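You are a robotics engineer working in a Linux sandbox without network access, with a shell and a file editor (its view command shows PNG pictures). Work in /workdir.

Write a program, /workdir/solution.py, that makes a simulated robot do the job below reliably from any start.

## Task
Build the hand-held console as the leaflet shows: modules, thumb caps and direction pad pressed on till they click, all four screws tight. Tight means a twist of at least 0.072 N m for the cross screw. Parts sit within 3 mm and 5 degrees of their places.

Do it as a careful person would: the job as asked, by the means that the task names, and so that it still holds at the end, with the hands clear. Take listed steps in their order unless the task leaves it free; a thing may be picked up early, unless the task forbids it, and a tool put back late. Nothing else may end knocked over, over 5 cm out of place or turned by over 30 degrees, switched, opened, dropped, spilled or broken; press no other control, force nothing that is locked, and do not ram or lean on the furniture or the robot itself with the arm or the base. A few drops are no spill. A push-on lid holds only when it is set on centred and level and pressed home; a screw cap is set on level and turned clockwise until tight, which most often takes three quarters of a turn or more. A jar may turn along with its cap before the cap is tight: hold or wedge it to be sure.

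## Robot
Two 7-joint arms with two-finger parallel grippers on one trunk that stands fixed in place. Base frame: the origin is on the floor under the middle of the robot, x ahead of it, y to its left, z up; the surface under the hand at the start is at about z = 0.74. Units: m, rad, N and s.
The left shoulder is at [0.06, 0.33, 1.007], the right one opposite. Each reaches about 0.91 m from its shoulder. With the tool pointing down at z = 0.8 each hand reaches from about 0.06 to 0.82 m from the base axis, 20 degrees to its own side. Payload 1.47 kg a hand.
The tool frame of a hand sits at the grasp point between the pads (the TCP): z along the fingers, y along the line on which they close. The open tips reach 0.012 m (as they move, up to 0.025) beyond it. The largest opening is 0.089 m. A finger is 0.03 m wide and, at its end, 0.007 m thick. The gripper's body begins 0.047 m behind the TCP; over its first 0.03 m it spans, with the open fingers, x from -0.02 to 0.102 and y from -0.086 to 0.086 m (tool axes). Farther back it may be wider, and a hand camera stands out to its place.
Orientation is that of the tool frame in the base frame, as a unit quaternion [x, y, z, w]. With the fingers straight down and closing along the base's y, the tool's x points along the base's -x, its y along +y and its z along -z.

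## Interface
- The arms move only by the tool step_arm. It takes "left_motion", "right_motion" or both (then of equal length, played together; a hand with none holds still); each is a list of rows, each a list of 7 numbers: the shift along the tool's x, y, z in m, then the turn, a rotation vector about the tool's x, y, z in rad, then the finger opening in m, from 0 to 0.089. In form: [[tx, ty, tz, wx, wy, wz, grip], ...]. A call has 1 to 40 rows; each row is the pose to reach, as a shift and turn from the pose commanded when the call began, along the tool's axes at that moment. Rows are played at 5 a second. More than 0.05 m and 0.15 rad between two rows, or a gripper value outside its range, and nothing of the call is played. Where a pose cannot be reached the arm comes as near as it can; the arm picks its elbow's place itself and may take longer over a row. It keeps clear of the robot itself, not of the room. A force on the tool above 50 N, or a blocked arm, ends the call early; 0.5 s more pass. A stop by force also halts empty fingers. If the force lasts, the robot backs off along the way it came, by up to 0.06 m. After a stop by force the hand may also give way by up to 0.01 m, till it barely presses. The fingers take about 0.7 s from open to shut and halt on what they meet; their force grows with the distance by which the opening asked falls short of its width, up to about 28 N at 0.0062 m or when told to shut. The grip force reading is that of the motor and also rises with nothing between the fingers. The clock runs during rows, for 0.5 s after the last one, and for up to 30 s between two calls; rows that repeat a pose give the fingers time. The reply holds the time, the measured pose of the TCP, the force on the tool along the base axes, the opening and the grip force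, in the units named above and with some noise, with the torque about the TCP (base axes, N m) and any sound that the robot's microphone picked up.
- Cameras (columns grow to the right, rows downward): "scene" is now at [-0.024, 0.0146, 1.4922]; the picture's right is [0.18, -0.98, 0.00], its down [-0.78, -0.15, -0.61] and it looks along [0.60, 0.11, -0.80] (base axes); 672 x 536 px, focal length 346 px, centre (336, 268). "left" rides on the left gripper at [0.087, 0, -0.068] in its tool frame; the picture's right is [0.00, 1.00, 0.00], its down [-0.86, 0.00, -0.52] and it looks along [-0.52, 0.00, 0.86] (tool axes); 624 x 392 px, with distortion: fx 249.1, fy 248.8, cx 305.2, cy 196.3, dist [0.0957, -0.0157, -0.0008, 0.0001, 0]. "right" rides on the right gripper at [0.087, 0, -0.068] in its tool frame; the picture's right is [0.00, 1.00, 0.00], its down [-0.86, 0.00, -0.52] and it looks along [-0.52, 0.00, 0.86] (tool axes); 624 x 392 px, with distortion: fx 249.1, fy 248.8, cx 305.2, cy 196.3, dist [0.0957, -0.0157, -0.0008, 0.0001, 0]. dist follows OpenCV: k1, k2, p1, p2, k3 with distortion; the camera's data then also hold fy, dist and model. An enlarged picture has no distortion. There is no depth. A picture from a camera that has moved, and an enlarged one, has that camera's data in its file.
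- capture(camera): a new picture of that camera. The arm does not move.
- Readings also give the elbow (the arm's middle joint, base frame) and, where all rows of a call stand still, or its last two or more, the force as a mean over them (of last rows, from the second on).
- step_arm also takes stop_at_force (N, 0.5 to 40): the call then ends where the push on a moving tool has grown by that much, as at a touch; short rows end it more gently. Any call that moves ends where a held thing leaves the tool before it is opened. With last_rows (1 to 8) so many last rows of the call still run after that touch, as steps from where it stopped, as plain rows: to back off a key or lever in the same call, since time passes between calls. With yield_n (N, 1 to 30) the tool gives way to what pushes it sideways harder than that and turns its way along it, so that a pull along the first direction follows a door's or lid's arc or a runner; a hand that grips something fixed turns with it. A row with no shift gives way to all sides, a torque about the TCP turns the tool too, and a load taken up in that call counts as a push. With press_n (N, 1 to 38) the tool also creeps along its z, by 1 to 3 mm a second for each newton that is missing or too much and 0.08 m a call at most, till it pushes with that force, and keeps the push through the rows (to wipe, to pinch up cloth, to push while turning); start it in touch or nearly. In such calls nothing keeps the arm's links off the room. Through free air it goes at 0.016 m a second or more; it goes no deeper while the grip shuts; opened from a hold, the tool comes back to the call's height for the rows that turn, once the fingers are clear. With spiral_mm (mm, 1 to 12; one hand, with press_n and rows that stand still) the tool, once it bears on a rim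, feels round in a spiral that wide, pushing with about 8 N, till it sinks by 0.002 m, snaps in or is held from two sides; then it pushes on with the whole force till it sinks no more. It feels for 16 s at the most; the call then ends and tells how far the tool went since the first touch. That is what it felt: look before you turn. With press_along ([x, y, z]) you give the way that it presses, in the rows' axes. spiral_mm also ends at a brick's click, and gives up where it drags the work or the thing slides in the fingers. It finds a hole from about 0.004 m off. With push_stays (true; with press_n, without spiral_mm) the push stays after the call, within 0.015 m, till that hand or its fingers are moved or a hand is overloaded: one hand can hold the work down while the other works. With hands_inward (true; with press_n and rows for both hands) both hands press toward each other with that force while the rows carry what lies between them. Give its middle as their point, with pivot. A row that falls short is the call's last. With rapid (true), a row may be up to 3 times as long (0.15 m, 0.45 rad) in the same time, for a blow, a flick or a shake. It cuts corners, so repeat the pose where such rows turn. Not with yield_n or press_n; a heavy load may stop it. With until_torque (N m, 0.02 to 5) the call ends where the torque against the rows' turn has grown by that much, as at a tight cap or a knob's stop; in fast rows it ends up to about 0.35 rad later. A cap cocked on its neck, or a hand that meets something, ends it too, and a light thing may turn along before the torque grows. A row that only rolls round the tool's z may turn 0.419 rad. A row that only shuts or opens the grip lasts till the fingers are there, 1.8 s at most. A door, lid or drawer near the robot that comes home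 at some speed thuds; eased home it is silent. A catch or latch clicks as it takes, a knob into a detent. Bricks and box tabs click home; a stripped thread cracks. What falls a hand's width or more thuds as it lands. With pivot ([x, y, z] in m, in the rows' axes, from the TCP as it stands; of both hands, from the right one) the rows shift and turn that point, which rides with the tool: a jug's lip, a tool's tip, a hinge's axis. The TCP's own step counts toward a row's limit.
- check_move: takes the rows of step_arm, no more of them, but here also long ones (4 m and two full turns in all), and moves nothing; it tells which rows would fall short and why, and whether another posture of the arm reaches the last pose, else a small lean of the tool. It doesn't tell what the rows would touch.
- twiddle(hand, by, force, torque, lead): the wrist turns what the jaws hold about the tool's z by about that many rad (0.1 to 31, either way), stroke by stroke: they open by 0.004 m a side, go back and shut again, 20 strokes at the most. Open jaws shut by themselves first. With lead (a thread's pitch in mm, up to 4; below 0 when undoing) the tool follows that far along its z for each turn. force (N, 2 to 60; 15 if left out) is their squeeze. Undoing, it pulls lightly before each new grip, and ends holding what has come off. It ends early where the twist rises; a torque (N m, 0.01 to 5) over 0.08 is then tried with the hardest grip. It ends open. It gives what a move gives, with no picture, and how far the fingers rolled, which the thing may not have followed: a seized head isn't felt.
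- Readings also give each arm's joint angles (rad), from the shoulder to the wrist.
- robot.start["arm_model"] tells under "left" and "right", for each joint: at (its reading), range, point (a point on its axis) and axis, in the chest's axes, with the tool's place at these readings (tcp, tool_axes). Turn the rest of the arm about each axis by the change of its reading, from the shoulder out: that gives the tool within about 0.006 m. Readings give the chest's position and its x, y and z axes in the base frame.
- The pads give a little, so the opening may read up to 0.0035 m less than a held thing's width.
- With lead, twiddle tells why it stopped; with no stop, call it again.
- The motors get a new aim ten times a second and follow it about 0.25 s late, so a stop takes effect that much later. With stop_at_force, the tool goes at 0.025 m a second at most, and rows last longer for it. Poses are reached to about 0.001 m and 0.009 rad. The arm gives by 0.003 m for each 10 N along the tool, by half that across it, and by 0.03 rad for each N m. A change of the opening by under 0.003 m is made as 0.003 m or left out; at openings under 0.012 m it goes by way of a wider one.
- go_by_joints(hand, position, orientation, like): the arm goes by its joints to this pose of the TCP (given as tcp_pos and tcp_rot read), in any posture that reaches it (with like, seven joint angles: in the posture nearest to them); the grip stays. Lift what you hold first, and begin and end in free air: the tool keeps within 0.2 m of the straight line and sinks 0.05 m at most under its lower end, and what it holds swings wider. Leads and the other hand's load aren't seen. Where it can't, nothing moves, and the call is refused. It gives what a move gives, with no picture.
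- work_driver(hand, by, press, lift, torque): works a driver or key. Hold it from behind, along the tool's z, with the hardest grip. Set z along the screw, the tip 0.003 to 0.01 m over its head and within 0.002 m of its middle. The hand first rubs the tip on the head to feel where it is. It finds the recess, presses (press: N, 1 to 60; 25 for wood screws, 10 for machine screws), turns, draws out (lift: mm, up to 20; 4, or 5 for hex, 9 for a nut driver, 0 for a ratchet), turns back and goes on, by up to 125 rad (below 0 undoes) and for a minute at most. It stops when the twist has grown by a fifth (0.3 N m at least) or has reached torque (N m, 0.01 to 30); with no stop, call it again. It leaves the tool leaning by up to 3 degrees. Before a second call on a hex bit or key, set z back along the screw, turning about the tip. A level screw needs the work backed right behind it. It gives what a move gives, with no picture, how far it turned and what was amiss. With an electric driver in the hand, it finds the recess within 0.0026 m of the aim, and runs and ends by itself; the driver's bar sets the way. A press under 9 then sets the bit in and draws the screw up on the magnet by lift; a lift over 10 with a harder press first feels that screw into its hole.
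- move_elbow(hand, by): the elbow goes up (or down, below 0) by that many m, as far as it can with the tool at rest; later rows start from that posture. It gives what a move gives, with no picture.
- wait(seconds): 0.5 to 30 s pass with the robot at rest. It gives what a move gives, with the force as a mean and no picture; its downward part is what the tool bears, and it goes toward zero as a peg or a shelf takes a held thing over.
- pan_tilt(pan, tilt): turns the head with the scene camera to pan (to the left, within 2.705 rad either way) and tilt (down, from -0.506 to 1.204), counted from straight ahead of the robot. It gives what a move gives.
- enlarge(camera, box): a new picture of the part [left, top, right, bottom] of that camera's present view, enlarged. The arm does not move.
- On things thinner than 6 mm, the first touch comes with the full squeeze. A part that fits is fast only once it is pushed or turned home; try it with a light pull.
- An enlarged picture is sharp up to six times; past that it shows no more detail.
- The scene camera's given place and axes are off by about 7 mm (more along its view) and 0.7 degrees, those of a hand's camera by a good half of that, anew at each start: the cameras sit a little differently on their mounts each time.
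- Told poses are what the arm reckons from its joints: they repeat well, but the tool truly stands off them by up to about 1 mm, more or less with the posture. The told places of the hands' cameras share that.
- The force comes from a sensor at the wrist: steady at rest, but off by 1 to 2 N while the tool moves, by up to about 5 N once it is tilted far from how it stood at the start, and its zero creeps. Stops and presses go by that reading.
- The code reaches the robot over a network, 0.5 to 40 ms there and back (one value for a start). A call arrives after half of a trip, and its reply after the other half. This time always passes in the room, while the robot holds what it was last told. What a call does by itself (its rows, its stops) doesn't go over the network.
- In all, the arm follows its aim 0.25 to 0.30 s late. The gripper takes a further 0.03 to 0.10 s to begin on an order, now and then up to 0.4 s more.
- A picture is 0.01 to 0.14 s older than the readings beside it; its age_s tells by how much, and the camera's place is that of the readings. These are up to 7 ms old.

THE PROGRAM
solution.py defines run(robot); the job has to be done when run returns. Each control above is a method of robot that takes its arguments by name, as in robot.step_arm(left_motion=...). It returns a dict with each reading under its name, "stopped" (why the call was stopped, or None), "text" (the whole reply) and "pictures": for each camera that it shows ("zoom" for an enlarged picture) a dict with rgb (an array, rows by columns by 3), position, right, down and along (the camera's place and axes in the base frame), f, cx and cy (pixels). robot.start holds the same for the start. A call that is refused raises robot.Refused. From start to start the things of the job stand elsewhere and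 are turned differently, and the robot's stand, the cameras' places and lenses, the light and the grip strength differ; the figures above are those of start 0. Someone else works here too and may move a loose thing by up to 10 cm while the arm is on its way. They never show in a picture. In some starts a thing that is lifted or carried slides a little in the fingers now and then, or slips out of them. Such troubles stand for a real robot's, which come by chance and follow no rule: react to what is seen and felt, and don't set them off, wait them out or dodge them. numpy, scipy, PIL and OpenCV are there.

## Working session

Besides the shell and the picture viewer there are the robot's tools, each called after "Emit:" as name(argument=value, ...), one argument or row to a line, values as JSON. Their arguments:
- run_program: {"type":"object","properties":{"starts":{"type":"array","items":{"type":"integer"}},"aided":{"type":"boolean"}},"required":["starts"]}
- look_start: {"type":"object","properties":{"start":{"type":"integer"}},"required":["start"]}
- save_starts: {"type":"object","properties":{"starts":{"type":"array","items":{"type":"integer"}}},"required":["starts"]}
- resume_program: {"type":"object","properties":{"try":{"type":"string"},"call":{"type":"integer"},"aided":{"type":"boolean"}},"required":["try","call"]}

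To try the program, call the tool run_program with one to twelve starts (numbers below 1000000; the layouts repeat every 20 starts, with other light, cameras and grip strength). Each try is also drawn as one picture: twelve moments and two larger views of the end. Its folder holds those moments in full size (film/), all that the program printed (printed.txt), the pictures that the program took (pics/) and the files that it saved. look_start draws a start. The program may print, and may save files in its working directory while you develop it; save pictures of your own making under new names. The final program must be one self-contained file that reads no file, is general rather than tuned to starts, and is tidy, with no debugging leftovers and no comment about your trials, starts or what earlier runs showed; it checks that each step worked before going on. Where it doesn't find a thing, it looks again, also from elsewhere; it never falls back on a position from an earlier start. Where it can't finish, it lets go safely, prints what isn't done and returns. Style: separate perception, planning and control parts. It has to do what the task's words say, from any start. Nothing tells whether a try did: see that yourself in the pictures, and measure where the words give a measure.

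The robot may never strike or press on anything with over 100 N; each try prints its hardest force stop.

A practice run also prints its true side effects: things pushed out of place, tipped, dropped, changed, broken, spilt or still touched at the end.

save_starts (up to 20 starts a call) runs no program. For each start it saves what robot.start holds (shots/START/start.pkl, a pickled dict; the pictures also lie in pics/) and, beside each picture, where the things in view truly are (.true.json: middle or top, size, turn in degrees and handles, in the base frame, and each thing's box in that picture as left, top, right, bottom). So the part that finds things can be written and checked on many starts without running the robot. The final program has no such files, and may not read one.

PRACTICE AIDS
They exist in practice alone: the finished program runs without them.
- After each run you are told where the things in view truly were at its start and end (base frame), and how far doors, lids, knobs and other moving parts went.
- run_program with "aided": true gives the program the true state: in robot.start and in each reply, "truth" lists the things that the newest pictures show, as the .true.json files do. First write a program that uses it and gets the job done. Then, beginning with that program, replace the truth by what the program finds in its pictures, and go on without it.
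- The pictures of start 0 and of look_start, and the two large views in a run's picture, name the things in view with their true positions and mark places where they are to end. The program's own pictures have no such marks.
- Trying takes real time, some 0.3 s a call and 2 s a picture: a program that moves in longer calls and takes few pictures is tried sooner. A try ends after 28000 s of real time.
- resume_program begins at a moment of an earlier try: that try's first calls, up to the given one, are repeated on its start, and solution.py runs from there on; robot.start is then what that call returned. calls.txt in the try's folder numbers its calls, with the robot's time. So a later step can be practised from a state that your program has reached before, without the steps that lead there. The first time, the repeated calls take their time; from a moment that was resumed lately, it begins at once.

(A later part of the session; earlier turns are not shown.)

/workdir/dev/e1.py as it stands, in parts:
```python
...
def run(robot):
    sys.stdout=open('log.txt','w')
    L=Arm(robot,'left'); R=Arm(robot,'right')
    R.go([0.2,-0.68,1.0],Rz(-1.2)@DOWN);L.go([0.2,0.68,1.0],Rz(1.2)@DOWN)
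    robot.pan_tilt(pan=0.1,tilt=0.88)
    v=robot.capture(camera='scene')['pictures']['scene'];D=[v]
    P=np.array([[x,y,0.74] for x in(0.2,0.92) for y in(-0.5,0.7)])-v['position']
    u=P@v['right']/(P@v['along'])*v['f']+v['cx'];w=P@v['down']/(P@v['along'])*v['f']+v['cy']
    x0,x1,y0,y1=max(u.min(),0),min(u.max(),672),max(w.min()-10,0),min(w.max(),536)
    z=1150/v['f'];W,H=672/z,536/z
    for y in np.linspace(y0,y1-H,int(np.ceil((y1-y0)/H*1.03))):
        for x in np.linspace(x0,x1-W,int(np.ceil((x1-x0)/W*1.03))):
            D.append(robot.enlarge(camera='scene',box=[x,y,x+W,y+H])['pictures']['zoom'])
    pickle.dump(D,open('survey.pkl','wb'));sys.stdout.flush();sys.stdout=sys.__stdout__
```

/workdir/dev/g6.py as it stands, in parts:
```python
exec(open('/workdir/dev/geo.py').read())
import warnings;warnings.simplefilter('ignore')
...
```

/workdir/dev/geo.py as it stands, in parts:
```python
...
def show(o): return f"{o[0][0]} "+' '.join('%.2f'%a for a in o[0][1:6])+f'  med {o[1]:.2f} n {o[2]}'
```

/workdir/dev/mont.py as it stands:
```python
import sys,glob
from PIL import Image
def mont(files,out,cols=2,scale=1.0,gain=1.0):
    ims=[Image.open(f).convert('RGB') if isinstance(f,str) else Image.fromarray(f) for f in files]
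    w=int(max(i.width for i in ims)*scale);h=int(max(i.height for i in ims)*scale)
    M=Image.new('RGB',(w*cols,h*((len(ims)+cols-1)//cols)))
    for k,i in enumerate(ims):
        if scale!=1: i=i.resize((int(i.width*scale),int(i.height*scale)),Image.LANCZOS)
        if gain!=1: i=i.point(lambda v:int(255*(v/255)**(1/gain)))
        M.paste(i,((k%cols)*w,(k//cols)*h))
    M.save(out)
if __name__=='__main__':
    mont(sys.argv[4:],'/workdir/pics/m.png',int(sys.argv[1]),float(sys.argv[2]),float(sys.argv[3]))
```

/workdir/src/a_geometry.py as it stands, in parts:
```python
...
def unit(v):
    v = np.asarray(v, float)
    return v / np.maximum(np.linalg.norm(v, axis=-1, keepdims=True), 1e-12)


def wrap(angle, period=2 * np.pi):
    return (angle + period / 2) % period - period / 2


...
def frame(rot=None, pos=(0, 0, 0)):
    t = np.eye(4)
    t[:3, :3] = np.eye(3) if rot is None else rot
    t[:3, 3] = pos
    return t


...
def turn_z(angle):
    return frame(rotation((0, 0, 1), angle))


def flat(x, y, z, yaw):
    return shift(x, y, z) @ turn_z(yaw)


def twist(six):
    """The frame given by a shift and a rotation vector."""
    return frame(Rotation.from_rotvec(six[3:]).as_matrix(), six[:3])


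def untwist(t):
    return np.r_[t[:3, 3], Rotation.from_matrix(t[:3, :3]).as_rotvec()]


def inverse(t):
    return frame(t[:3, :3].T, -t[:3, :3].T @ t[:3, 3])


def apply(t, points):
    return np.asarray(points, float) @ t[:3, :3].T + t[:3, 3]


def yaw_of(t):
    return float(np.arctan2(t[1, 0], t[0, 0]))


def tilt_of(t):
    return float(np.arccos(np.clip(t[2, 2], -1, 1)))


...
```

Emit:
run_program(
  starts=[3,4,5,7,9,10,15,18],
)

```text
start 3: the program ran to its end; ended at 9 s after 10 calls; force stops 0; side effects: none; picture: runs/007_start3/film.png
truly, at the start (base frame, m): beige back shell middle [0.391, 0.192, 0.76], turned 84.0 degrees; silver flat battery middle [0.395, 0.001, 0.745], turned 30.0 degrees; green main board middle [0.58, 0.138, 0.756], turned 64.0 degrees; black screen middle [0.703, 0.338, 0.757], turned -86.0 degrees; teal front shell middle [0.62, 0.541, 0.754], turned -22.0 degrees; round speaker middle [0.469, 0.009, 0.744], turned -176.0 degrees; round speaker middle [0.576, -0.253, 0.744], turned -24.0 degrees; blue processor module middle [0.509, -0.097, 0.747], turned 99.0 degrees; red amplifier module middle [0.617, -0.168, 0.747], turned 76.0 degrees; black thumb cap middle [0.704, 0.053, 0.748], turned 92.0 degrees; black thumb cap middle [0.609, 0.002, 0.748], turned 169.0 degrees; orange direction pad middle [0.633, -0.247, 0.747], turned -165.0 degrees; cross screw middle [0.573, 0.0, 0.744], turned -159.0 degrees; cross screw middle [0.391, -0.133, 0.744], turned -172.0 degrees; cross screw middle [0.73, 0.256, 0.744], turned -138.0 degrees; cross screw middle [0.439, -0.089, 0.744], turned -147.0 degrees
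truly, at the end (base frame, m): beige back shell middle [0.391, 0.192, 0.76], turned 84.0 degrees; silver flat battery middle [0.395, 0.001, 0.745], turned 30.0 degrees; green main board middle [0.58, 0.138, 0.756], turned 64.0 degrees; black screen middle [0.703, 0.338, 0.757], turned -86.0 degrees; teal front shell middle [0.62, 0.541, 0.754], turned -22.0 degrees; round speaker middle [0.469, 0.009, 0.744], turned -176.0 degrees; round speaker middle [0.576, -0.253, 0.744], turned -24.0 degrees; blue processor module middle [0.509, -0.097, 0.747], turned 99.0 degrees; red amplifier module middle [0.617, -0.168, 0.747], turned 76.0 degrees; black thumb cap middle [0.704, 0.053, 0.748], turned 92.0 degrees; black thumb cap middle [0.609, 0.002, 0.748], turned 169.0 degrees; orange direction pad middle [0.633, -0.247, 0.747], turned -165.0 degrees; cross screw middle [0.573, 0.0, 0.744], turned -159.0 degrees; cross screw middle [0.391, -0.133, 0.744], turned -172.0 degrees; cross screw middle [0.73, 0.256, 0.744], turned -138.0 degrees; cross screw middle [0.439, -0.089, 0.744], turned -147.0 degrees

start 4: the program ran to its end; ended at 9 s after 10 calls; force stops 0; side effects: none; picture: runs/007_start4/film.png
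truly, at the start (base frame, m): beige back shell middle [0.39, 0.203, 0.76], turned -158.0 degrees; silver flat battery middle [0.362, -0.26, 0.745], turned 138.0 degrees; green main board middle [0.649, 0.249, 0.766], turned 180.0 degrees; black screen middle [0.707, 0.383, 0.757], turned -85.0 degrees; teal front shell middle [0.531, 0.496, 0.754], turned 130.0 degrees; round speaker middle [0.623, 0.123, 0.744], turned 41.0 degrees; round speaker middle [0.602, -0.337, 0.744], turned 87.0 degrees; blue processor module middle [0.533, -0.158, 0.747], turned -145.0 degrees; red amplifier module middle [0.611, -0.221, 0.747], turned 144.0 degrees; black thumb cap middle [0.575, -0.068, 0.748], turned -99.0 degrees; black thumb cap middle [0.504, 0.007, 0.748], turned 141.0 degrees; orange direction pad middle [0.324, -0.034, 0.747], turned -158.0 degrees; cross screw middle [0.431, -0.231, 0.744], turned 53.0 degrees; cross screw middle [0.427, 0.044, 0.744], turned -178.0 degrees; cross screw middle [0.62, 0.07, 0.744], turned 159.0 degrees; cross screw middle [0.548, 0.154, 0.744], turned -133.0 degrees
truly, at the end (base frame, m): beige back shell middle [0.39, 0.203, 0.76], turned -158.0 degrees; silver flat battery middle [0.362, -0.26, 0.745], turned 138.0 degrees; green main board middle [0.649, 0.249, 0.766], turned 180.0 degrees; black screen middle [0.707, 0.383, 0.757], turned -85.0 degrees; teal front shell middle [0.531, 0.496, 0.754], turned 130.0 degrees; round speaker middle [0.623, 0.123, 0.744], turned 41.0 degrees; round speaker middle [0.602, -0.337, 0.744], turned 87.0 degrees; blue processor module middle [0.533, -0.158, 0.747], turned -145.0 degrees; red amplifier module middle [0.611, -0.221, 0.747], turned 144.0 degrees; black thumb cap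 middle [0.575, -0.068, 0.748], turned -99.0 degrees; black thumb cap middle [0.504, 0.007, 0.748], turned 141.0 degrees; orange direction pad middle [0.324, -0.034, 0.747], turned -158.0 degrees; cross screw middle [0.431, -0.231, 0.744], turned 53.0 degrees; cross screw middle [0.427, 0.044, 0.744], turned -178.0 degrees; cross screw middle [0.62, 0.07, 0.744], turned 159.0 degrees; cross screw middle [0.548, 0.154, 0.744], turned -133.0 degrees

start 5: the program ran to its end; ended at 9 s after 10 calls; force stops 0; side effects: none; picture: runs/007_start5/film.png
truly, at the start (base frame, m): beige back shell middle [0.629, -0.032, 0.76], turned -85.0 degrees; silver flat battery middle [0.606, -0.23, 0.745], turned 57.0 degrees; green main board middle [0.419, -0.087, 0.765], turned 94.0 degrees; black screen middle [0.751, 0.196, 0.757], turned -82.0 degrees; teal front shell middle [0.516, 0.317, 0.754], turned -94.0 degrees; round speaker middle [0.641, -0.318, 0.744], turned 170.0 degrees; round speaker middle [0.477, -0.231, 0.744], turned 91.0 degrees; blue processor module middle [0.445, -0.424, 0.747], turned -34.0 degrees; red amplifier module middle [0.45, -0.058, 0.747], turned 138.0 degrees; black thumb cap middle [0.47, -0.35, 0.748], turned -136.0 degrees; black thumb cap middle [0.531, -0.223, 0.748], turned -131.0 degrees; orange direction pad middle [0.53, -0.287, 0.747], turned 39.0 degrees; cross screw middle [0.751, -0.172, 0.744], turned -15.0 degrees; cross screw middle [0.807, -0.102, 0.744], turned 65.0 degrees; cross screw middle [0.394, -0.247, 0.744], turned -55.0 degrees; cross screw middle [0.527, -0.373, 0.744], turned 96.0 degrees
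truly, at the end (base frame, m): beige back shell middle [0.629, -0.032, 0.76], turned -85.0 degrees; silver flat battery middle [0.606, -0.23, 0.745], turned 57.0 degrees; green main board middle [0.419, -0.087, 0.765], turned 94.0 degrees; black screen middle [0.751, 0.196, 0.757], turned -82.0 degrees; teal front shell middle [0.516, 0.317, 0.754], turned -94.0 degrees; round speaker middle [0.641, -0.318, 0.744], turned 170.0 degrees; round speaker middle [0.477, -0.231, 0.744], turned 91.0 degrees; blue processor module middle [0.445, -0.424, 0.747], turned -34.0 degrees; red amplifier module middle [0.45, -0.058, 0.747], turned 138.0 degrees; black thumb cap middle [0.47, -0.35, 0.748], turned -136.0 degrees; black thumb cap middle [0.531, -0.223, 0.748], turned -131.0 degrees; orange direction pad middle [0.53, -0.287, 0.747], turned 39.0 degrees; cross screw middle [0.807, -0.102, 0.744], turned 65.0 degrees; cross screw middle [0.394, -0.247, 0.744], turned -55.0 degrees; cross screw middle [0.527, -0.373, 0.744], turned 96.0 degrees

start 7: the program ran to its end; ended at 9 s after 10 calls; force stops 0; side effects: none; picture: runs/007_start7/film.png
truly, at the start (base frame, m): beige back shell middle [0.611, 0.173, 0.76], turned -85.0 degrees; silver flat battery middle [0.572, -0.184, 0.745], turned -147.0 degrees; green main board middle [0.761, 0.142, 0.768], turned 79.0 degrees; black screen middle [0.773, 0.403, 0.757], turned -93.0 degrees; teal front shell middle [0.53, 0.492, 0.754], turned 100.0 degrees; round speaker middle [0.709, -0.164, 0.744], turned -51.0 degrees; round speaker middle [0.51, 0.046, 0.744], turned -64.0 degrees; blue processor module middle [0.497, 0.219, 0.747], turned -44.0 degrees; red amplifier module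 middle [0.381, -0.145, 0.747], turned -100.0 degrees; black thumb cap middle [0.539, -0.122, 0.748], turned 55.0 degrees; black thumb cap middle [0.587, -0.043, 0.748], turned 79.0 degrees; orange direction pad middle [0.64, -0.212, 0.747], turned 91.0 degrees; cross screw middle [0.357, -0.036, 0.744], turned 155.0 degrees; cross screw middle [0.408, 0.117, 0.744], turned 131.0 degrees; cross screw middle [0.51, 0.12, 0.744], turned -72.0 degrees; cross screw middle [0.529, -0.318, 0.744], turned -135.0 degrees
truly, at the end (base frame, m): beige back shell middle [0.611, 0.173, 0.76], turned -85.0 degrees; silver flat battery middle [0.572, -0.184, 0.745], turned -147.0 degrees; green main board middle [0.761, 0.142, 0.768], turned 79.0 degrees; black screen middle [0.773, 0.403, 0.757], turned -93.0 degrees; teal front shell middle [0.53, 0.492, 0.754], turned 100.0 degrees; round speaker middle [0.709, -0.164, 0.744], turned -51.0 degrees; round speaker middle [0.51, 0.046, 0.744], turned -64.0 degrees; blue processor module middle [0.497, 0.219, 0.747], turned -44.0 degrees; red amplifier module middle [0.381, -0.145, 0.747], turned -100.0 degrees; black thumb cap middle [0.539, -0.122, 0.748], turned 55.0 degrees; black thumb cap middle [0.587, -0.043, 0.748], turned 79.0 degrees; orange direction pad middle [0.64, -0.212, 0.747], turned 91.0 degrees; cross screw middle [0.357, -0.036, 0.744], turned 155.0 degrees; cross screw middle [0.408, 0.117, 0.744], turned 131.0 degrees; cross screw middle [0.51, 0.12, 0.744], turned -72.0 degrees; cross screw middle [0.529, -0.318, 0.744], turned -135.0 degrees

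start 9: the program ran to its end; ended at 9 s after 10 calls; force stops 0; side effects: none; picture: runs/007_start9/film.png
truly, at the start (base frame, m): beige back shell middle [0.451, 0.111, 0.76], turned -23.0 degrees; silver flat battery middle [0.651, -0.087, 0.745], turned 92.0 degrees; green main board middle [0.735, 0.077, 0.77], turned -71.0 degrees; black screen middle [0.728, 0.27, 0.757], turned -94.0 degrees; teal front shell middle [0.492, 0.353, 0.754], turned 180.0 degrees; round speaker middle [0.426, -0.328, 0.744], turned -137.0 degrees; round speaker middle [0.5, -0.131, 0.744], turned 86.0 degrees; blue processor module middle [0.463, -0.07, 0.747], turned 173.0 degrees; red amplifier module middle [0.728, -0.403, 0.747], turned -92.0 degrees; black thumb cap middle [0.589, -0.208, 0.748], turned 178.0 degrees; black thumb cap middle [0.646, -0.181, 0.748], turned 65.0 degrees; orange direction pad middle [0.604, -0.279, 0.747], turned -61.0 degrees; cross screw middle [0.819, -0.349, 0.744], turned 17.0 degrees; cross screw middle [0.529, -0.044, 0.744], turned 71.0 degrees; cross screw middle [0.585, -0.353, 0.744], turned -91.0 degrees; cross screw middle [0.388, -0.134, 0.744], turned -83.0 degrees
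truly, at the end (base frame, m): beige back shell middle [0.451, 0.111, 0.76], turned -23.0 degrees; silver flat battery middle [0.651, -0.087, 0.745], turned 92.0 degrees; green main board middle [0.735, 0.077, 0.77], turned -71.0 degrees; black screen middle [0.728, 0.27, 0.757], turned -94.0 degrees; teal front shell middle [0.492, 0.353, 0.754], turned 180.0 degrees; round speaker middle [0.426, -0.328, 0.744], turned -137.0 degrees; round speaker middle [0.5, -0.131, 0.744], turned 86.0 degrees; blue processor module middle [0.463, -0.07, 0.747], turned 173.0 degrees; red amplifier module middle [0.728, -0.403, 0.747], turned -92.0 degrees; black thumb cap middle [0.589, -0.208, 0.748], turned 178.0 degrees; black thumb cap middle [0.646, -0.181, 0.748], turned 65.0 degrees; orange direction pad middle [0.604, -0.279, 0.747], turned -61.0 degrees; cross screw middle [0.819, -0.349, 0.744], turned 17.0 degrees; cross screw middle [0.529, -0.044, 0.744], turned 71.0 degrees; cross screw middle [0.585, -0.353, 0.744], turned -91.0 degrees; cross screw middle [0.388, -0.134, 0.744], turned -83.0 degrees

start 10: the program ran to its end; ended at 9 s after 10 calls; force stops 0; side effects: none; picture: runs/007_start10/film.png
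truly, at the start (base frame, m): beige back shell middle [0.564, 0.065, 0.76], turned -90.0 degrees; silver flat battery middle [0.431, -0.026, 0.745], turned 174.0 degrees; green main board middle [0.416, 0.12, 0.756], turned -76.0 degrees; black screen middle [0.685, 0.266, 0.757], turned -67.0 degrees; teal front shell middle [0.696, 0.426, 0.754], turned 13.0 degrees; round speaker middle [0.445, -0.104, 0.744], turned 93.0 degrees; round speaker middle [0.377, -0.228, 0.744], turned -121.0 degrees; blue processor module middle [0.535, -0.247, 0.747], turned 151.0 degrees; red amplifier module middle [0.527, -0.407, 0.747], turned -136.0 degrees; black thumb cap middle [0.401, -0.333, 0.748], turned -8.0 degrees; black thumb cap middle [0.444, -0.368, 0.748], turned -108.0 degrees; orange direction pad middle [0.515, -0.128, 0.747], turned -39.0 degrees; cross screw middle [0.651, 0.007, 0.744], turned -11.0 degrees; cross screw middle [0.353, -0.126, 0.744], turned -72.0 degrees; cross screw middle [0.635, -0.22, 0.744], turned -107.0 degrees; cross screw middle [0.591, -0.112, 0.744], turned -23.0 degrees
truly, at the end (base frame, m): beige back shell middle [0.564, 0.065, 0.76], turned -90.0 degrees; silver flat battery middle [0.431, -0.026, 0.745], turned 174.0 degrees; green main board middle [0.416, 0.12, 0.756], turned -76.0 degrees; black screen middle [0.685, 0.266, 0.757], turned -67.0 degrees; teal front shell middle [0.696, 0.426, 0.754], turned 13.0 degrees; round speaker middle [0.445, -0.104, 0.744], turned 93.0 degrees; round speaker middle [0.377, -0.228, 0.744], turned -121.0 degrees; blue processor module middle [0.535, -0.247, 0.747], turned 151.0 degrees; red amplifier module middle [0.527, -0.407, 0.747], turned -136.0 degrees; black thumb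 cap middle [0.401, -0.333, 0.748], turned -8.0 degrees; black thumb cap middle [0.444, -0.368, 0.748], turned -108.0 degrees; orange direction pad middle [0.515, -0.128, 0.747], turned -39.0 degrees; cross screw middle [0.651, 0.007, 0.744], turned -11.0 degrees; cross screw middle [0.353, -0.126, 0.744], turned -72.0 degrees; cross screw middle [0.635, -0.22, 0.744], turned -107.0 degrees; cross screw middle [0.591, -0.112, 0.744], turned -23.0 degrees

start 15: the program ran to its end; ended at 9 s after 10 calls; force stops 0; side effects: none; picture: runs/007_start15/film.png
truly, at the start (base frame, m): beige back shell middle [0.475, 0.231, 0.76], turned 178.0 degrees; silver flat battery middle [0.371, 0.11, 0.745], turned 81.0 degrees; green main board middle [0.699, 0.104, 0.768], turned -105.0 degrees; black screen middle [0.713, 0.302, 0.757], turned -98.0 degrees; teal front shell middle [0.423, 0.401, 0.754], turned -174.0 degrees; round speaker middle [0.533, -0.19, 0.744], turned -77.0 degrees; round speaker middle [0.555, -0.299, 0.744], turned -127.0 degrees; blue processor module middle [0.483, 0.042, 0.747], turned -164.0 degrees; red amplifier module middle [0.591, -0.135, 0.747], turned -66.0 degrees; black thumb cap middle [0.531, -0.028, 0.748], turned -175.0 degrees; black thumb cap middle [0.476, -0.245, 0.748], turned 46.0 degrees; orange direction pad middle [0.644, -0.231, 0.747], turned -19.0 degrees; cross screw middle [0.523, -0.088, 0.744], turned -89.0 degrees; cross screw middle [0.561, 0.032, 0.744], turned 47.0 degrees; cross screw middle [0.386, -0.306, 0.744], turned -83.0 degrees; cross screw middle [0.348, -0.27, 0.744], turned -88.0 degrees
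truly, at the end (base frame, m): beige back shell middle [0.475, 0.231, 0.76], turned 178.0 degrees; silver flat battery middle [0.371, 0.11, 0.745], turned 81.0 degrees; green main board middle [0.699, 0.104, 0.768], turned -105.0 degrees; black screen middle [0.713, 0.302, 0.757], turned -98.0 degrees; teal front shell middle [0.423, 0.401, 0.754], turned -174.0 degrees; round speaker middle [0.533, -0.19, 0.744], turned -77.0 degrees; round speaker middle [0.555, -0.299, 0.744], turned -127.0 degrees; blue processor module middle [0.483, 0.042, 0.747], turned -164.0 degrees; red amplifier module middle [0.591, -0.135, 0.747], turned -66.0 degrees; black thumb cap middle [0.531, -0.028, 0.748], turned -175.0 degrees; black thumb cap middle [0.476, -0.245, 0.748], turned 46.0 degrees; orange direction pad middle [0.644, -0.231, 0.747], turned -19.0 degrees; cross screw middle [0.523, -0.088, 0.744], turned -89.0 degrees; cross screw middle [0.561, 0.032, 0.744], turned 47.0 degrees; cross screw middle [0.386, -0.306, 0.744], turned -83.0 degrees; cross screw middle [0.348, -0.27, 0.744], turned -88.0 degrees

start 18: the program ran to its end; ended at 9 s after 10 calls; force stops 0; side effects: none; picture: runs/007_start18/film.png
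truly, at the start (base frame, m): beige back shell middle [0.678, 0.112, 0.76], turned -90.0 degrees; silver flat battery middle [0.549, 0.217, 0.745], turned 98.0 degrees; green main board middle [0.809, 0.086, 0.771], turned 84.0 degrees; black screen middle [0.743, 0.317, 0.757], turned -95.0 degrees; teal front shell middle [0.511, 0.415, 0.754], turned 74.0 degrees; round speaker middle [0.602, -0.07, 0.744], turned 71.0 degrees; round speaker middle [0.513, 0.073, 0.744], turned -116.0 degrees; blue processor module middle [0.642, -0.225, 0.747], turned -67.0 degrees; red amplifier module middle [0.511, -0.372, 0.747], turned 172.0 degrees; black thumb cap middle [0.747, -0.183, 0.748], turned -94.0 degrees; black thumb cap middle [0.669, -0.324, 0.748], turned 164.0 degrees; orange direction pad middle [0.543, 0.008, 0.747], turned -177.0 degrees; cross screw middle [0.589, 0.156, 0.744], turned 152.0 degrees; cross screw middle [0.684, -0.163, 0.744], turned -89.0 degrees; cross screw middle [0.62, -0.137, 0.744], turned -156.0 degrees; cross screw middle [0.64, -0.063, 0.744], turned 162.0 degrees
truly, at the end (base frame, m): beige back shell middle [0.678, 0.112, 0.76], turned -90.0 degrees; silver flat battery middle [0.549, 0.217, 0.745], turned 98.0 degrees; green main board middle [0.809, 0.086, 0.771], turned 84.0 degrees; black screen middle [0.743, 0.317, 0.757], turned -95.0 degrees; teal front shell middle [0.511, 0.415, 0.754], turned 74.0 degrees; round speaker middle [0.602, -0.07, 0.744], turned 71.0 degrees; round speaker middle [0.513, 0.073, 0.744], turned -116.0 degrees; blue processor module middle [0.642, -0.225, 0.747], turned -67.0 degrees; red amplifier module middle [0.511, -0.372, 0.747], turned 172.0 degrees; black thumb cap middle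 [0.747, -0.183, 0.748], turned -94.0 degrees; orange direction pad middle [0.543, 0.008, 0.747], turned -177.0 degrees; cross screw middle [0.589, 0.156, 0.744], turned 152.0 degrees; cross screw middle [0.684, -0.163, 0.744], turned -89.0 degrees; cross screw middle [0.62, -0.137, 0.744], turned -156.0 degrees; cross screw middle [0.64, -0.063, 0.744], turned 162.0 degrees
```

```bash
cd /workdir; mkdir -p dev/surveys; for s in 3 4 5 7 9 10 15 18; do cp runs/007_start$s/survey.pkl dev/surveys/$s.pkl; done
cat > src/b_models.py <<'E'

# ======================================================================== part models
# A part's frame has its origin in the middle of its underside. In the finished console x points to
# the player's right and y away from the player.

ALWAYS, OUTWARD, INWARD = 0, 1, -1


def outline_line(a, b, z, seen=ALWAYS, weight=1.0):
    """Points on a level edge from a to b, whose outside lies to the right."""
    a, b = np.array(a, float), np.array(b, float)
    length = np.linalg.norm(b - a)
    count = int(np.clip(length / 2.0, 2, 26))
    margin = min(0.25, 1.5 / length)
    along = unit(b - a)
    return [(*(a + s * (b - a)), z, along[1], -along[0], seen, weight)
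            for s in np.linspace(margin, 1 - margin, count)]


def outline_polygon(corners, z, seen=ALWAYS, weight=1.0):
    return [point for a, b in zip(corners, corners[1:] + corners[:1])
            for point in outline_line(a, b, z, seen, weight)]


def outline_rect(x, y, length, width, z, seen=ALWAYS, weight=1.0):
    corners = [(x + sx * length / 2, y + sy * width / 2) for sx, sy in ((-1, -1), (1, -1), (1, 1), (-1, 1))]
    return outline_polygon(corners, z, seen, weight)


def outline_circle(x, y, diameter, z, seen=ALWAYS, weight=1.0):
    angles = np.linspace(0, 2 * np.pi, int(np.clip(diameter * 1.6, 10, 40)), endpoint=False)
    return [(x + diameter / 2 * np.cos(a), y + diameter / 2 * np.sin(a), z, np.cos(a), np.sin(a), seen, weight)
            for a in angles]


def box(x, y, length, width, bottom, top):
    return x, y, length / 2, width / 2, bottom, top, 0


def cylinder(x, y, diameter, bottom, top):
    return x, y, diameter / 2, diameter / 2, bottom, top, 1


def both_sides(make, places):
    return [item for x, y in places for side in (-1, 1) for item in make(side * x, y)]


class Shape:
    """The visible edges and the solid blocks of a part, with what helps to recognise it."""

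    def __init__(self, name, size, edges, solids, period=2 * np.pi, tint=None, rests=(0,)):
        edges = np.array(edges, float)
        self.name = name
        self.size = np.array(size) * MM
        self.radius = float(np.hypot(*self.size[:2]) / 2)
        self.points = edges[:, :3] * MM
        self.normals = np.c_[edges[:, 3:5], np.zeros(len(edges))]
        self.tangents = np.cross(UP, self.normals)
        self.seen = edges[:, 5]
        self.weights = edges[:, 6]
        self.solids = np.array(solids, float) * ([MM] * 6 + [1])
        self.period = period
        self.tint = tint
        self.rests = np.array(rests) * MM

    def edges(self, pose, eye):
        """Edge points and their directions in the base frame, and which of them face the eye."""
        points = apply(pose, self.points)
        facing = np.sum(unit(eye - points) * (self.normals @ pose[:3, :3].T), axis=1)
        return points, self.tangents @ pose[:3, :3].T, (self.seen == ALWAYS) | (facing * self.seen > 0.2)


SCREW_HOLES = [(sx * 110.65, sy * 45.65) for sx, sy in ((-1, -1), (1, 1), (1, -1), (-1, 1))]
CORNERS = [(110.65, -45.65), (110.65, 45.65)]
STUDS = [(94, -22), (94, 30), (20, -22), (20, 33)]

BACK = Shape(
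    "back shell", (240, 110, 40),
    outline_rect(0, 0, 240, 110, 15) + outline_rect(0, 0, 234, 104, 15)
    + both_sides(lambda x, y: outline_rect(x, y, 5, 5, 40, weight=2), CORNERS)
    + both_sides(lambda x, y: outline_circle(x, y, 6.9, 14), STUDS)
    + both_sides(lambda x, y: outline_circle(x, y, 32.6, 7, weight=0.5), [(57.5, -31)])
    + outline_rect(0, 7, 64.6, 40.6, 7, weight=0.5),
    [box(0, 0, 240, 110, 0, 3), box(0, -53.5, 240, 3, 0, 15), box(0, 53.5, 240, 3, 0, 15),
     box(-118.5, 0, 3, 110, 0, 15), box(118.5, 0, 3, 110, 0, 15)]
    + both_sides(lambda x, y: [box(x, y, 12, 12, 0, 40)], CORNERS)
    + both_sides(lambda x, y: [cylinder(x, y, 7, 0, 14)], STUDS + [(64, 4)]),
    tint="pale")

BOARD = Shape(
    "main board", (204, 64, 33),
    outline_rect(0, 0, 204, 64, 2)
    + both_sides(lambda x, y: outline_circle(x, y, 4.7, 2, weight=2), [(64, 0)])
    + outline_rect(-23.75, 17, 37.1, 4.6, 9) + outline_rect(-23.75, -17, 37.1, 4.6, 9)
    + outline_rect(33.25, 14, 21.9, 4.6, 9) + outline_rect(33.25, -14, 21.9, 4.6, 9)
    + outline_rect(7.9, 0, 13.8, 25.9, 11.2)
    + both_sides(lambda x, y: outline_rect(x, y, 16, 15.8, 13.5), [(86, 19)])
    + outline_circle(-86, -16, 18, 10.4) + outline_circle(-86, -16, 10, 22.4)
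    + outline_circle(86, -16, 28.7, 26.4)
    + [point for x, y in ((86, -8.4), (86, -23.6), (78.4, -16), (93.6, -16))
       for point in outline_circle(x, y, 8.5, 32.3)],
    [box(0, 0, 204, 64, 0, 2), box(7.9, 0, 14, 26, 2, 11.2), cylinder(86, -16, 28.7, 2, 26.4),
     cylinder(-86, -16, 18, 2, 10.4), cylinder(-86, -16, 10, 2, 22.4)]
    + [box(x, side * y, length, 4.6, 2, 9) for x, y, length in ((-23.75, 17, 37.1), (33.25, 14, 21.9))
       for side in (-1, 1)]
    + [cylinder(x, y, 8.5, 26, 32.3) for x, y in ((86, -8.4), (86, -23.6), (78.4, -16), (93.6, -16))]
    + both_sides(lambda x, y: [box(x, y, 16, 16, 2, 13.5), cylinder(x, y, 4, 13, 31.5)], [(86, 19)])
    + both_sides(lambda x, y: [box(x, y, 9, 9, 2, 25)], [(47.5, 26.5), (47.5, -26.5)]),
    tint="green", rests=(14, 0))

FRONT = Shape(
    "front shell", (240, 110, 29),
    outline_rect(0, 0, 240, 110, 29) + outline_rect(0, 4, 94.2, 54.2, 29)
    + both_sides(lambda x, y: outline_circle(x, y, 31, 29), [(86, -12)])
    + both_sides(lambda x, y: outline_circle(x, y, 21.6, 29), [(86, 23)])
    + both_sides(lambda x, y: outline_circle(x, y, 5.5, 29, weight=2), CORNERS),
    [box(0, -39, 240, 32, 0, 29), box(0, 43, 240, 24, 0, 29), box(-83.5, 0, 73, 110, 0, 29),
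     box(83.5, 0, 73, 110, 0, 29)],
    tint="teal")

SCREEN = Shape(
    "screen", (100, 58, 6),
    outline_rect(0, 0, 99.3, 57.5, 6) + outline_rect(0, 0, 100, 58, 0.2, OUTWARD, 0.5),
    [box(0, 0, 100, 58, 0, 6)], period=np.pi, tint="dark", rests=(14, 0))

BATTERY = Shape(
    "battery", (60, 36, 9),
    outline_rect(0, 0, 59.4, 35.6, 9) + outline_rect(0, 0, 60, 36, 0.5, OUTWARD, 0.5)
    + outline_line((-22, -17), (-22, 17), 9),
    [box(0, 0, 60, 36, 0, 9)], tint="taped")

SPEAKER = Shape(
    "speaker", (28, 28, 9),
    outline_circle(0, 0, 28, 9) + outline_circle(0, 0, 25, 9, weight=0.5),
    [cylinder(0, 0, 28, 0, 9)], period=0, tint="dark")

PROCESSOR = Shape(
    "processor module", (40, 40, 15),
    outline_rect(0, 0, 40, 40, 7.6) + outline_rect(0, -17.65, 10.1, 3.15, 7.6, weight=2)
    + [point for x in (-10, 10) for point in outline_line((x, -10), (x, 10), 14.6)],
    [box(0, 0, 40, 40, 6, 7.6), box(0, 0, 20, 20, 7.6, 14.6)], tint="blue")

AMPLIFIER = Shape(
    "amplifier module", (24, 34, 15),
    outline_rect(0, 0, 24, 34, 7.6) + outline_rect(0, -14.65, 10.1, 3.15, 7.6, weight=2)
    + both_sides(lambda x, y: outline_circle(x, y, 6.5, 14.7), [(4.4, 3)]),
    [box(0, 0, 24, 34, 6, 7.6)] + both_sides(lambda x, y: [cylinder(x, y, 6.8, 7.6, 14.7)], [(4.4, 3)]),
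    tint="red")

CAP = Shape(
    "thumb cap", (19, 19, 16),
    outline_circle(0, 0, 19, 15) + outline_circle(0, 0, 14.8, 0, OUTWARD, 0.5),
    [cylinder(0, 0, 19, 12.5, 15), cylinder(0, 0, 14.8, 0, 13)], period=0, tint="dark")

PAD = Shape(
    "direction pad", (27, 27, 14),
    outline_polygon([(13.5, -4.4), (13.5, 4.4), (4.4, 4.4), (4.4, 13.5), (-4.4, 13.5), (-4.4, 4.4), (-13.5, 4.4),
                     (-13.5, -4.4), (-4.4, -4.4), (-4.4, -13.5), (4.4, -13.5), (4.4, -4.4)], 13.6),
    [box(0, 0, 27, 8.8, 6, 13.6), box(0, 0, 8.8, 27, 6, 13.6), cylinder(0, 0, 16.5, 0, 6)],
    period=np.pi / 2, tint="orange")


def finger_reach(width):
    """How far the finger tips stand beyond the TCP at this opening."""
    return float(np.sqrt(0.055 ** 2 - (width / 2 - 0.009) ** 2) - 0.030)


def gripper_solids(width):
    """The fingers and their links in the tool frame."""
    half, tip = width / 2 / MM, finger_reach(width) / MM
    solids = [solid for side in (-1, 1) for solid in (
        box(0, side * (half + 3.5), 31, 8, tip - 38, tip + 0.5),
        box(0, side * (half + 10.5), 19, 8, tip - 48, tip - 8.5),
        box(0, side * (half / 2 + 28), 30, half + 50, -50, tip - 42))]
    return np.array(solids, float) * ([MM] * 6 + [1])


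def hidden(points, eye, solids, pose, inset=0.4 * MM):
    """Which points lie behind one of the solids, seen from the eye."""
    local = inverse(pose)
    start = apply(local, points)[:, None]
    ray = apply(local, eye) - start
    ray = np.where(np.abs(ray) < 1e-9, 1e-9, ray)
    centre = np.c_[solids[:, :2], solids[:, 4:6].mean(axis=1)]
    half = np.c_[solids[:, 2:4], (solids[:, 5] - solids[:, 4]) / 2] - inset
    ends = np.sort([(centre - half - start) / ray, (centre + half - start) / ray], axis=0)
    enter, leave = np.maximum(ends[0].max(axis=2), 0), np.minimum(ends[1].min(axis=2), 1)
    offset, level = (start - centre)[..., :2], ray[..., :2]
    nearest = np.clip(-(offset * level).sum(axis=2) / (level ** 2).sum(axis=2), enter, leave)
    through_round = np.linalg.norm(offset + nearest[..., None] * level, axis=2) < half[:, 0]
    return ((enter < leave) & ((solids[:, 6] == 0) | through_round)).any(axis=1)


def clearance(points, solids, pose):
    """The least distance from the points to the solids; below zero inside."""
    local = apply(inverse(pose), points)[:, None]
    side = np.abs(local[..., :2] - solids[:, :2])
    gap_box = side - solids[:, 2:4]
    gap_box = np.linalg.norm(np.maximum(gap_box, 0), axis=2) + np.minimum(gap_box.max(axis=2), 0)
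    gap = np.where(solids[:, 6] > 0, np.linalg.norm(side, axis=2) - solids[:, 2], gap_box)
    rise = np.maximum(local[..., 2] - solids[:, 5], solids[:, 4] - local[..., 2])
    return float((np.hypot(np.maximum(gap, 0), np.maximum(rise, 0)) + np.minimum(np.maximum(gap, rise), 0)).min())

E
cat > src/c_vision.py <<'E'

# ======================================================================== perception: pictures and edges

class View:
    """One picture without distortion, with the place of its camera."""

    def __init__(self, picture, mount=None, covers=()):
        axes = Rotation.from_matrix(np.c_[picture["right"], picture["down"], picture["along"]]).as_matrix()
        self.told = frame(axes, picture["position"])
        self.mount = np.eye(4) if mount is None else mount
        self.focal = float(picture["f"])
        self.centre = np.array([picture["cx"], picture["cy"]]) - 0.5
        self.rgb = np.asarray(picture["rgb"])
        gain = 120.0 / np.clip(np.percentile(self.rgb, 70), 60, 200)
        self.image = cv2.GaussianBlur(np.sqrt(self.rgb.astype(np.float32) * np.float32(255 * gain)), (0, 0), 0.9)
        self.covers = list(covers)
        change = np.linalg.norm(self.image[:, 2:] - self.image[:, :-2], axis=2) / 2
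        self.grain = float(np.percentile(change, 30))

    @property
    def camera(self):
        return self.told @ self.mount

    @property
    def eye(self):
        return self.camera[:3, 3]

    def project(self, points):
        local = apply(inverse(self.camera), points)
        depth = np.maximum(local[..., 2], 1e-3)
        return local[..., :2] / depth[..., None] * self.focal + self.centre, depth

    def on_plane(self, pixels, height):
        pixels = np.asarray(pixels, float)
        rays = np.concatenate([(pixels - self.centre) / self.focal, np.ones_like(pixels[..., :1])], axis=-1)
        rays = rays @ self.camera[:3, :3].T
        return self.eye + rays * ((height - self.eye[2]) / rays[..., 2:])

    def inside(self, pixels, margin=4):
        rows, columns = self.image.shape[:2]
        return np.all((pixels >= margin) & (pixels <= [columns - 1 - margin, rows - 1 - margin]), axis=-1)

    def sample(self, pixels, image=None):
        pixels = np.asarray(pixels, np.float32)
        grid = pixels.reshape(pixels.shape[0], -1, 2)
        values = cv2.remap(self.image if image is None else image, grid, None, cv2.INTER_LINEAR,
                           borderMode=cv2.BORDER_REPLICATE)
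        return values.reshape(pixels.shape[:-1] + (-1,))


class Plan:
    """The pictures redrawn from above on a level plane: rows run along y, columns along x."""

    def __init__(self, views, low, high, height, step):
        self.low, self.step, self.height = np.array(low, float), step, height
        xs, ys = (np.arange(a, b + step / 2, step) for a, b in zip(low, high))
        self.points = np.stack([*np.meshgrid(xs, ys), np.full((len(ys), len(xs)), height)], axis=-1)
        total = np.zeros(self.points.shape, np.float32)
        weight = np.zeros(self.points.shape[:2], np.float32)
        for view in views:
            pixels, depth = view.project(self.points)
            rows, columns = view.image.shape[:2]
            inward = np.minimum(pixels, [columns - 1, rows - 1] - pixels).min(axis=-1)
            share = np.clip(inward, 0, 40).astype(np.float32)
            if not share.any():
                continue
            spread = 0.45 * step * view.focal / np.median(depth)
            image = cv2.GaussianBlur(view.image, (0, 0), spread) if spread > 0.8 else view.image
            share *= ~view.masked(pixels)
            total += view.sample(pixels, image) * share[..., None]
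            weight += share
        self.valid = cv2.erode((weight > 0).astype(np.uint8), np.ones((3, 3), np.uint8)) > 0
        self.image = total / np.maximum(weight, 1e-6)[..., None]

    def cells(self, points):
        cells = np.round((np.asarray(points)[..., :2] - self.low) / self.step).astype(int)
        return np.clip(cells[..., 1], 0, self.valid.shape[0] - 1), np.clip(cells[..., 0], 0, self.valid.shape[1] - 1)

    def tensor(self):
        gx, gy = (cv2.Sobel(self.image, cv2.CV_32F, *order, scale=0.125) * self.valid[..., None]
                  for order in ((1, 0), (0, 1)))
        return (gx * gx).sum(axis=2), (gy * gy).sum(axis=2), (gx * gy).sum(axis=2)

    def directions(self):
        """Edge directions as doubled angles, of length 1 at a clear edge and 0 on a plain surface."""
        xx, yy, xy = self.tensor()
        floor = max(2.5, 4 * np.sqrt(np.percentile((xx + yy)[self.valid], 30))) if self.valid.any() else 1.0
        thin = cv2.GaussianBlur(xx + yy, (0, 0), 1.0) * 0.5
        field = np.dstack([xx - yy, 2 * xy]) / (0.5 * (xx + yy) + thin + floor ** 2)[..., None]
        return field[..., 0] + 1j * field[..., 1]


def _masked(view, pixels):
    """Which pixels show the robot's own fingers."""
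    if not view.covers:
        return np.zeros(pixels.shape[:-1], bool)
    mask = np.zeros(view.image.shape[:2], np.uint8)
    signs = np.array(list(itertools.product((-1, 1), (-1, 1), (0, 1))))
    for solids, pose in view.covers:
        for x, y, hx, hy, bottom, top, _ in solids:
            corners = [x, y, bottom] + signs * [hx, hy, top - bottom]
            outline = np.clip(view.project(apply(pose, corners))[0], -2e4, 2e4).astype(np.int32)
            cv2.fillConvexPoly(mask, cv2.convexHull(outline), 255)
    return view.sample(pixels, cv2.dilate(mask, np.ones((9, 9), np.uint8)))[..., 0] > 0


View.masked = _masked


def search(shape, views, low, high, base, step, yaws, count=3):
    """The level poses between two corners at which the shape's edges agree best with the pictures."""
    top = shape.seen == ALWAYS
    levels = np.round(shape.points[:, 2] / (1.5 * step)).astype(int)
    margin = int(shape.radius / step) + 3
    low, high = np.array(low, float), np.array(high, float)
    fields = {level: Plan(views, low - margin * step, high + margin * step,
                          base + shape.points[top & (levels == level), 2].mean(), step).directions()
              for level in set(levels[top])}
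    rows, columns = np.array(next(iter(fields.values())).shape) - 2 * margin
    fields = {level: np.ascontiguousarray(field.astype(np.complex64)) for level, field in fields.items()}
    weights = shape.weights[top] / shape.weights[top].sum()
    angles = np.arctan2(shape.normals[top, 1], shape.normals[top, 0])
    scores = np.empty((len(yaws), rows, columns), np.float32)
    for score, yaw in zip(scores, yaws):
        cells = np.round(apply(turn_z(yaw), shape.points[top])[:, :2] / step).astype(int) + margin
        total = np.zeros((rows, columns), np.complex64)
        for (i, j), level, factor in zip(cells, levels[top], weights * np.exp(-2j * (angles + yaw))):
            total += np.complex64(factor) * fields[level][j:j + rows, i:i + columns]
        score[:] = total.real
    found = []
    near = max(2, int(0.25 * shape.size[:2].min() / step))
    for _ in range(count):
        k, j, i = np.unravel_index(np.argmax(scores), scores.shape)
        if scores[k, j, i] <= 0:
            break
        found.append((float(scores[k, j, i]), flat(*(low + step * np.array([i, j])), base, yaws[k])))
        alike = np.abs(wrap(np.array(yaws) - yaws[k], shape.period or 1e-6)) < 0.6
        scores[alike, max(0, j - near):j + near + 1, max(0, i - near):i + near + 1] = -1
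    return found


def edge_matches(shape, pose, view, reach, blockers=()):
    """Looks across each visible edge point for the edge in the picture.

    Returns the points, the direction in which a point's shift changes its miss, the misses, the weights
    (zero where no edge shows) and the weight of all points that ought to show.
    """
    points, tangents, visible = shape.edges(pose, view.eye)
    pixels, depth = view.project(points)
    visible = visible & view.inside(pixels)
    for solids, place in [(shape.solids, pose), *view.covers, *blockers]:
        if visible.any() and len(solids):
            visible[visible] = ~hidden(points[visible], view.eye, solids, place)
    if not visible.any():
        return np.zeros((0, 3)), np.zeros((0, 3)), np.zeros(0), np.zeros(0), 0.0
    points, pixels, depth = points[visible], pixels[visible], depth[visible]
    along = unit(view.project(points + 1e-4 * tangents[visible])[0] - pixels)
    across = np.c_[-along[:, 1], along[:, 0]]
    span = max(2, int(np.ceil(reach * view.focal / np.median(depth))))
    steps = np.arange(-span - 1, span + 2)
    grid = (pixels[:, None, None] + steps[:, None, None] * across[:, None, None]
            + np.array([-2.0, 0.0, 2.0])[:, None] * along[:, None, None])
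    profile = view.sample(grid).mean(axis=2)
    change = np.linalg.norm(profile[:, 2:] - profile[:, :-2], axis=2) / 2
    before, peak, after = change[:, :-2], change[:, 1:-1], change[:, 2:]
    floor = max(1.2, 1.8 * view.grain)
    merit = np.sqrt(peak) * np.exp(-0.8 * (steps[2:-2] / span) ** 2) * ((peak >= before) & (peak >= after))
    best = np.arange(len(points)), np.argmax(merit, axis=1)
    bend = np.minimum(before[best] - 2 * peak[best] + after[best], -1e-6)
    offset = steps[2:-2][best[1]] + np.clip(0.5 * (before[best] - after[best]) / bend, -0.5, 0.5)
    clear = (merit[best] > 0) * np.clip(peak[best] / floor - 1, 0, 1)
    slope = np.c_[across, -np.sum(across * (pixels - view.centre), axis=1) / view.focal]
    weights = shape.weights[visible]
    return points, slope @ view.camera[:3, :3].T, offset * depth / view.focal, weights * clear, float(weights.sum())


class Fit:
    """A fitted pose, the share of the expected edges that agree with it, and their amount."""

    def __init__(self, pose, quality, support):
        self.pose, self.quality, self.support = pose, quality, support


def fit(shape, pose, views, spread, reaches, blockers=()):
    """Moves the shape onto its edges. `spread` is the doubt about the pose, along and about its own axes."""
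    start, stiffness = pose, 1 / np.array(spread, float) ** 2
    pixel = min(np.linalg.norm(view.eye - pose[:3, 3]) / view.focal for view in views)
    for reach in reaches:
        found = [edge_matches(shape, pose, view, reach, blockers) for view in views]
        points, slopes, misses, weights = (np.concatenate([f[k] for f in found]) for k in range(4))
        slopes, arms = slopes @ pose[:3, :3], apply(inverse(pose), points)
        jacobian = np.c_[slopes, np.cross(arms, slopes)]
        scale = max(reach / 3, 0.6 * pixel)
        gone, change = untwist(inverse(start) @ pose), np.zeros(6)
        for _ in range(6):
            robust = weights / (1 + ((misses - jacobian @ change) / scale) ** 2) / (2 * scale) ** 2
            change = np.linalg.solve((jacobian.T * robust) @ jacobian + np.diag(stiffness),
                                     (jacobian.T * robust) @ misses - stiffness * gone)
        pose = pose @ twist(change)
    tolerance = max(0.3 * MM, 1.0 * pixel)
    found = [edge_matches(shape, pose, view, 1.5 * tolerance, blockers) for view in views]
    agree = sum(float(np.sum(f[3] * (np.abs(f[2]) < tolerance))) for f in found)
    return Fit(pose, agree / max(sum(f[4] for f in found), 1e-6), agree)

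E
python3 - <<'E'
# fold the finger mask into the View class
s=open('/workdir/src/c_vision.py').read()
a=s.index('def _masked');b=s.index('View.masked = _masked')
body=s[a:b].rstrip().replace('def _masked(view,','def masked(self,').replace('view.','self.')
body='\n'.join(('    '+l if l else l) for l in body.split('\n'))
s=s[:a]+s[b+len('View.masked = _masked\n\n\n'):]
s=s.replace('\n\nclass Plan:','\n'+body+'\n\n\nclass Plan:')
open('/workdir/src/c_vision.py','w').write(s)
E
cat > dev/load.py <<'E'
import sys,pickle,glob,time,json;sys.path.insert(0,'/workdir/dev')
for _f in sorted(glob.glob('/workdir/src/*.py')): exec(compile(open(_f).read(),_f,'exec'))
from mont import mont
np.set_printoptions(precision=2,suppress=True,linewidth=200)
def truth(s):
    T={}
    for c in ['scene','left','right']:
        for t in json.load(open(f'/workdir/shots/{s%20}/pics/000_{c}.true.json'))['things']: T[(t['name'],tuple(t['centre']))]=t
    return list(T.values())
def bright(rgb): return (255*(rgb/255)**.7).astype(np.uint8)
def overlay(shape,pose,v,im=None,col=(255,0,255)):
    im=bright(v.rgb) if im is None else im
    P=edge_matches(shape,pose,v,.0005)
    for u,w in zip(v.project(P[0])[0],P[3]): cv2.circle(im,(int(u[0]*8),int(u[1]*8)),8,col if w>0 else (255,255,0),-1,cv2.LINE_AA,3)
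    return im
def fmt(X): return '(%.1f %.1f %.1f yaw %.1f tilt %.1f)'%(*(X[:3,3]*1e3),np.degrees(yaw_of(X)),np.degrees(tilt_of(X)))
def planpic(p): return np.clip(p.image.transpose(1,0,2)[::-1,::-1],0,255).astype(np.uint8)
E
cat > dev/t1.py <<'E'
exec(open('/workdir/dev/load.py').read())
ims=[]
for s in (5,7,9,18):
    D=pickle.load(open(f'dev/surveys/{s}.pkl','rb'));V=[View(d) for d in D[1:]]
    p=Plan(V,(.15,-.55),(.98,.75),.745,.0015);ims.append(planpic(p));print(len(V),[round(v.grain,2) for v in V],[int(v.rgb.mean()) for v in V])
mont(ims,'pics/m.png',2,1)
E
python3 dev/t1.py
```

```text
6 [0.34, 0.35, 0.37, 0.34, 0.37, 0.36] [108, 110, 98, 111, 90, 98]
6 [0.2, 0.23, 0.22, 0.21, 0.21, 0.23] [100, 99, 82, 108, 84, 85]
6 [0.21, 0.26, 0.21, 0.22, 0.26, 0.22] [122, 117, 107, 123, 98, 106]
6 [0.2, 0.22, 0.22, 0.24, 0.23, 0.25] [100, 96, 82, 94, 68, 75]
```

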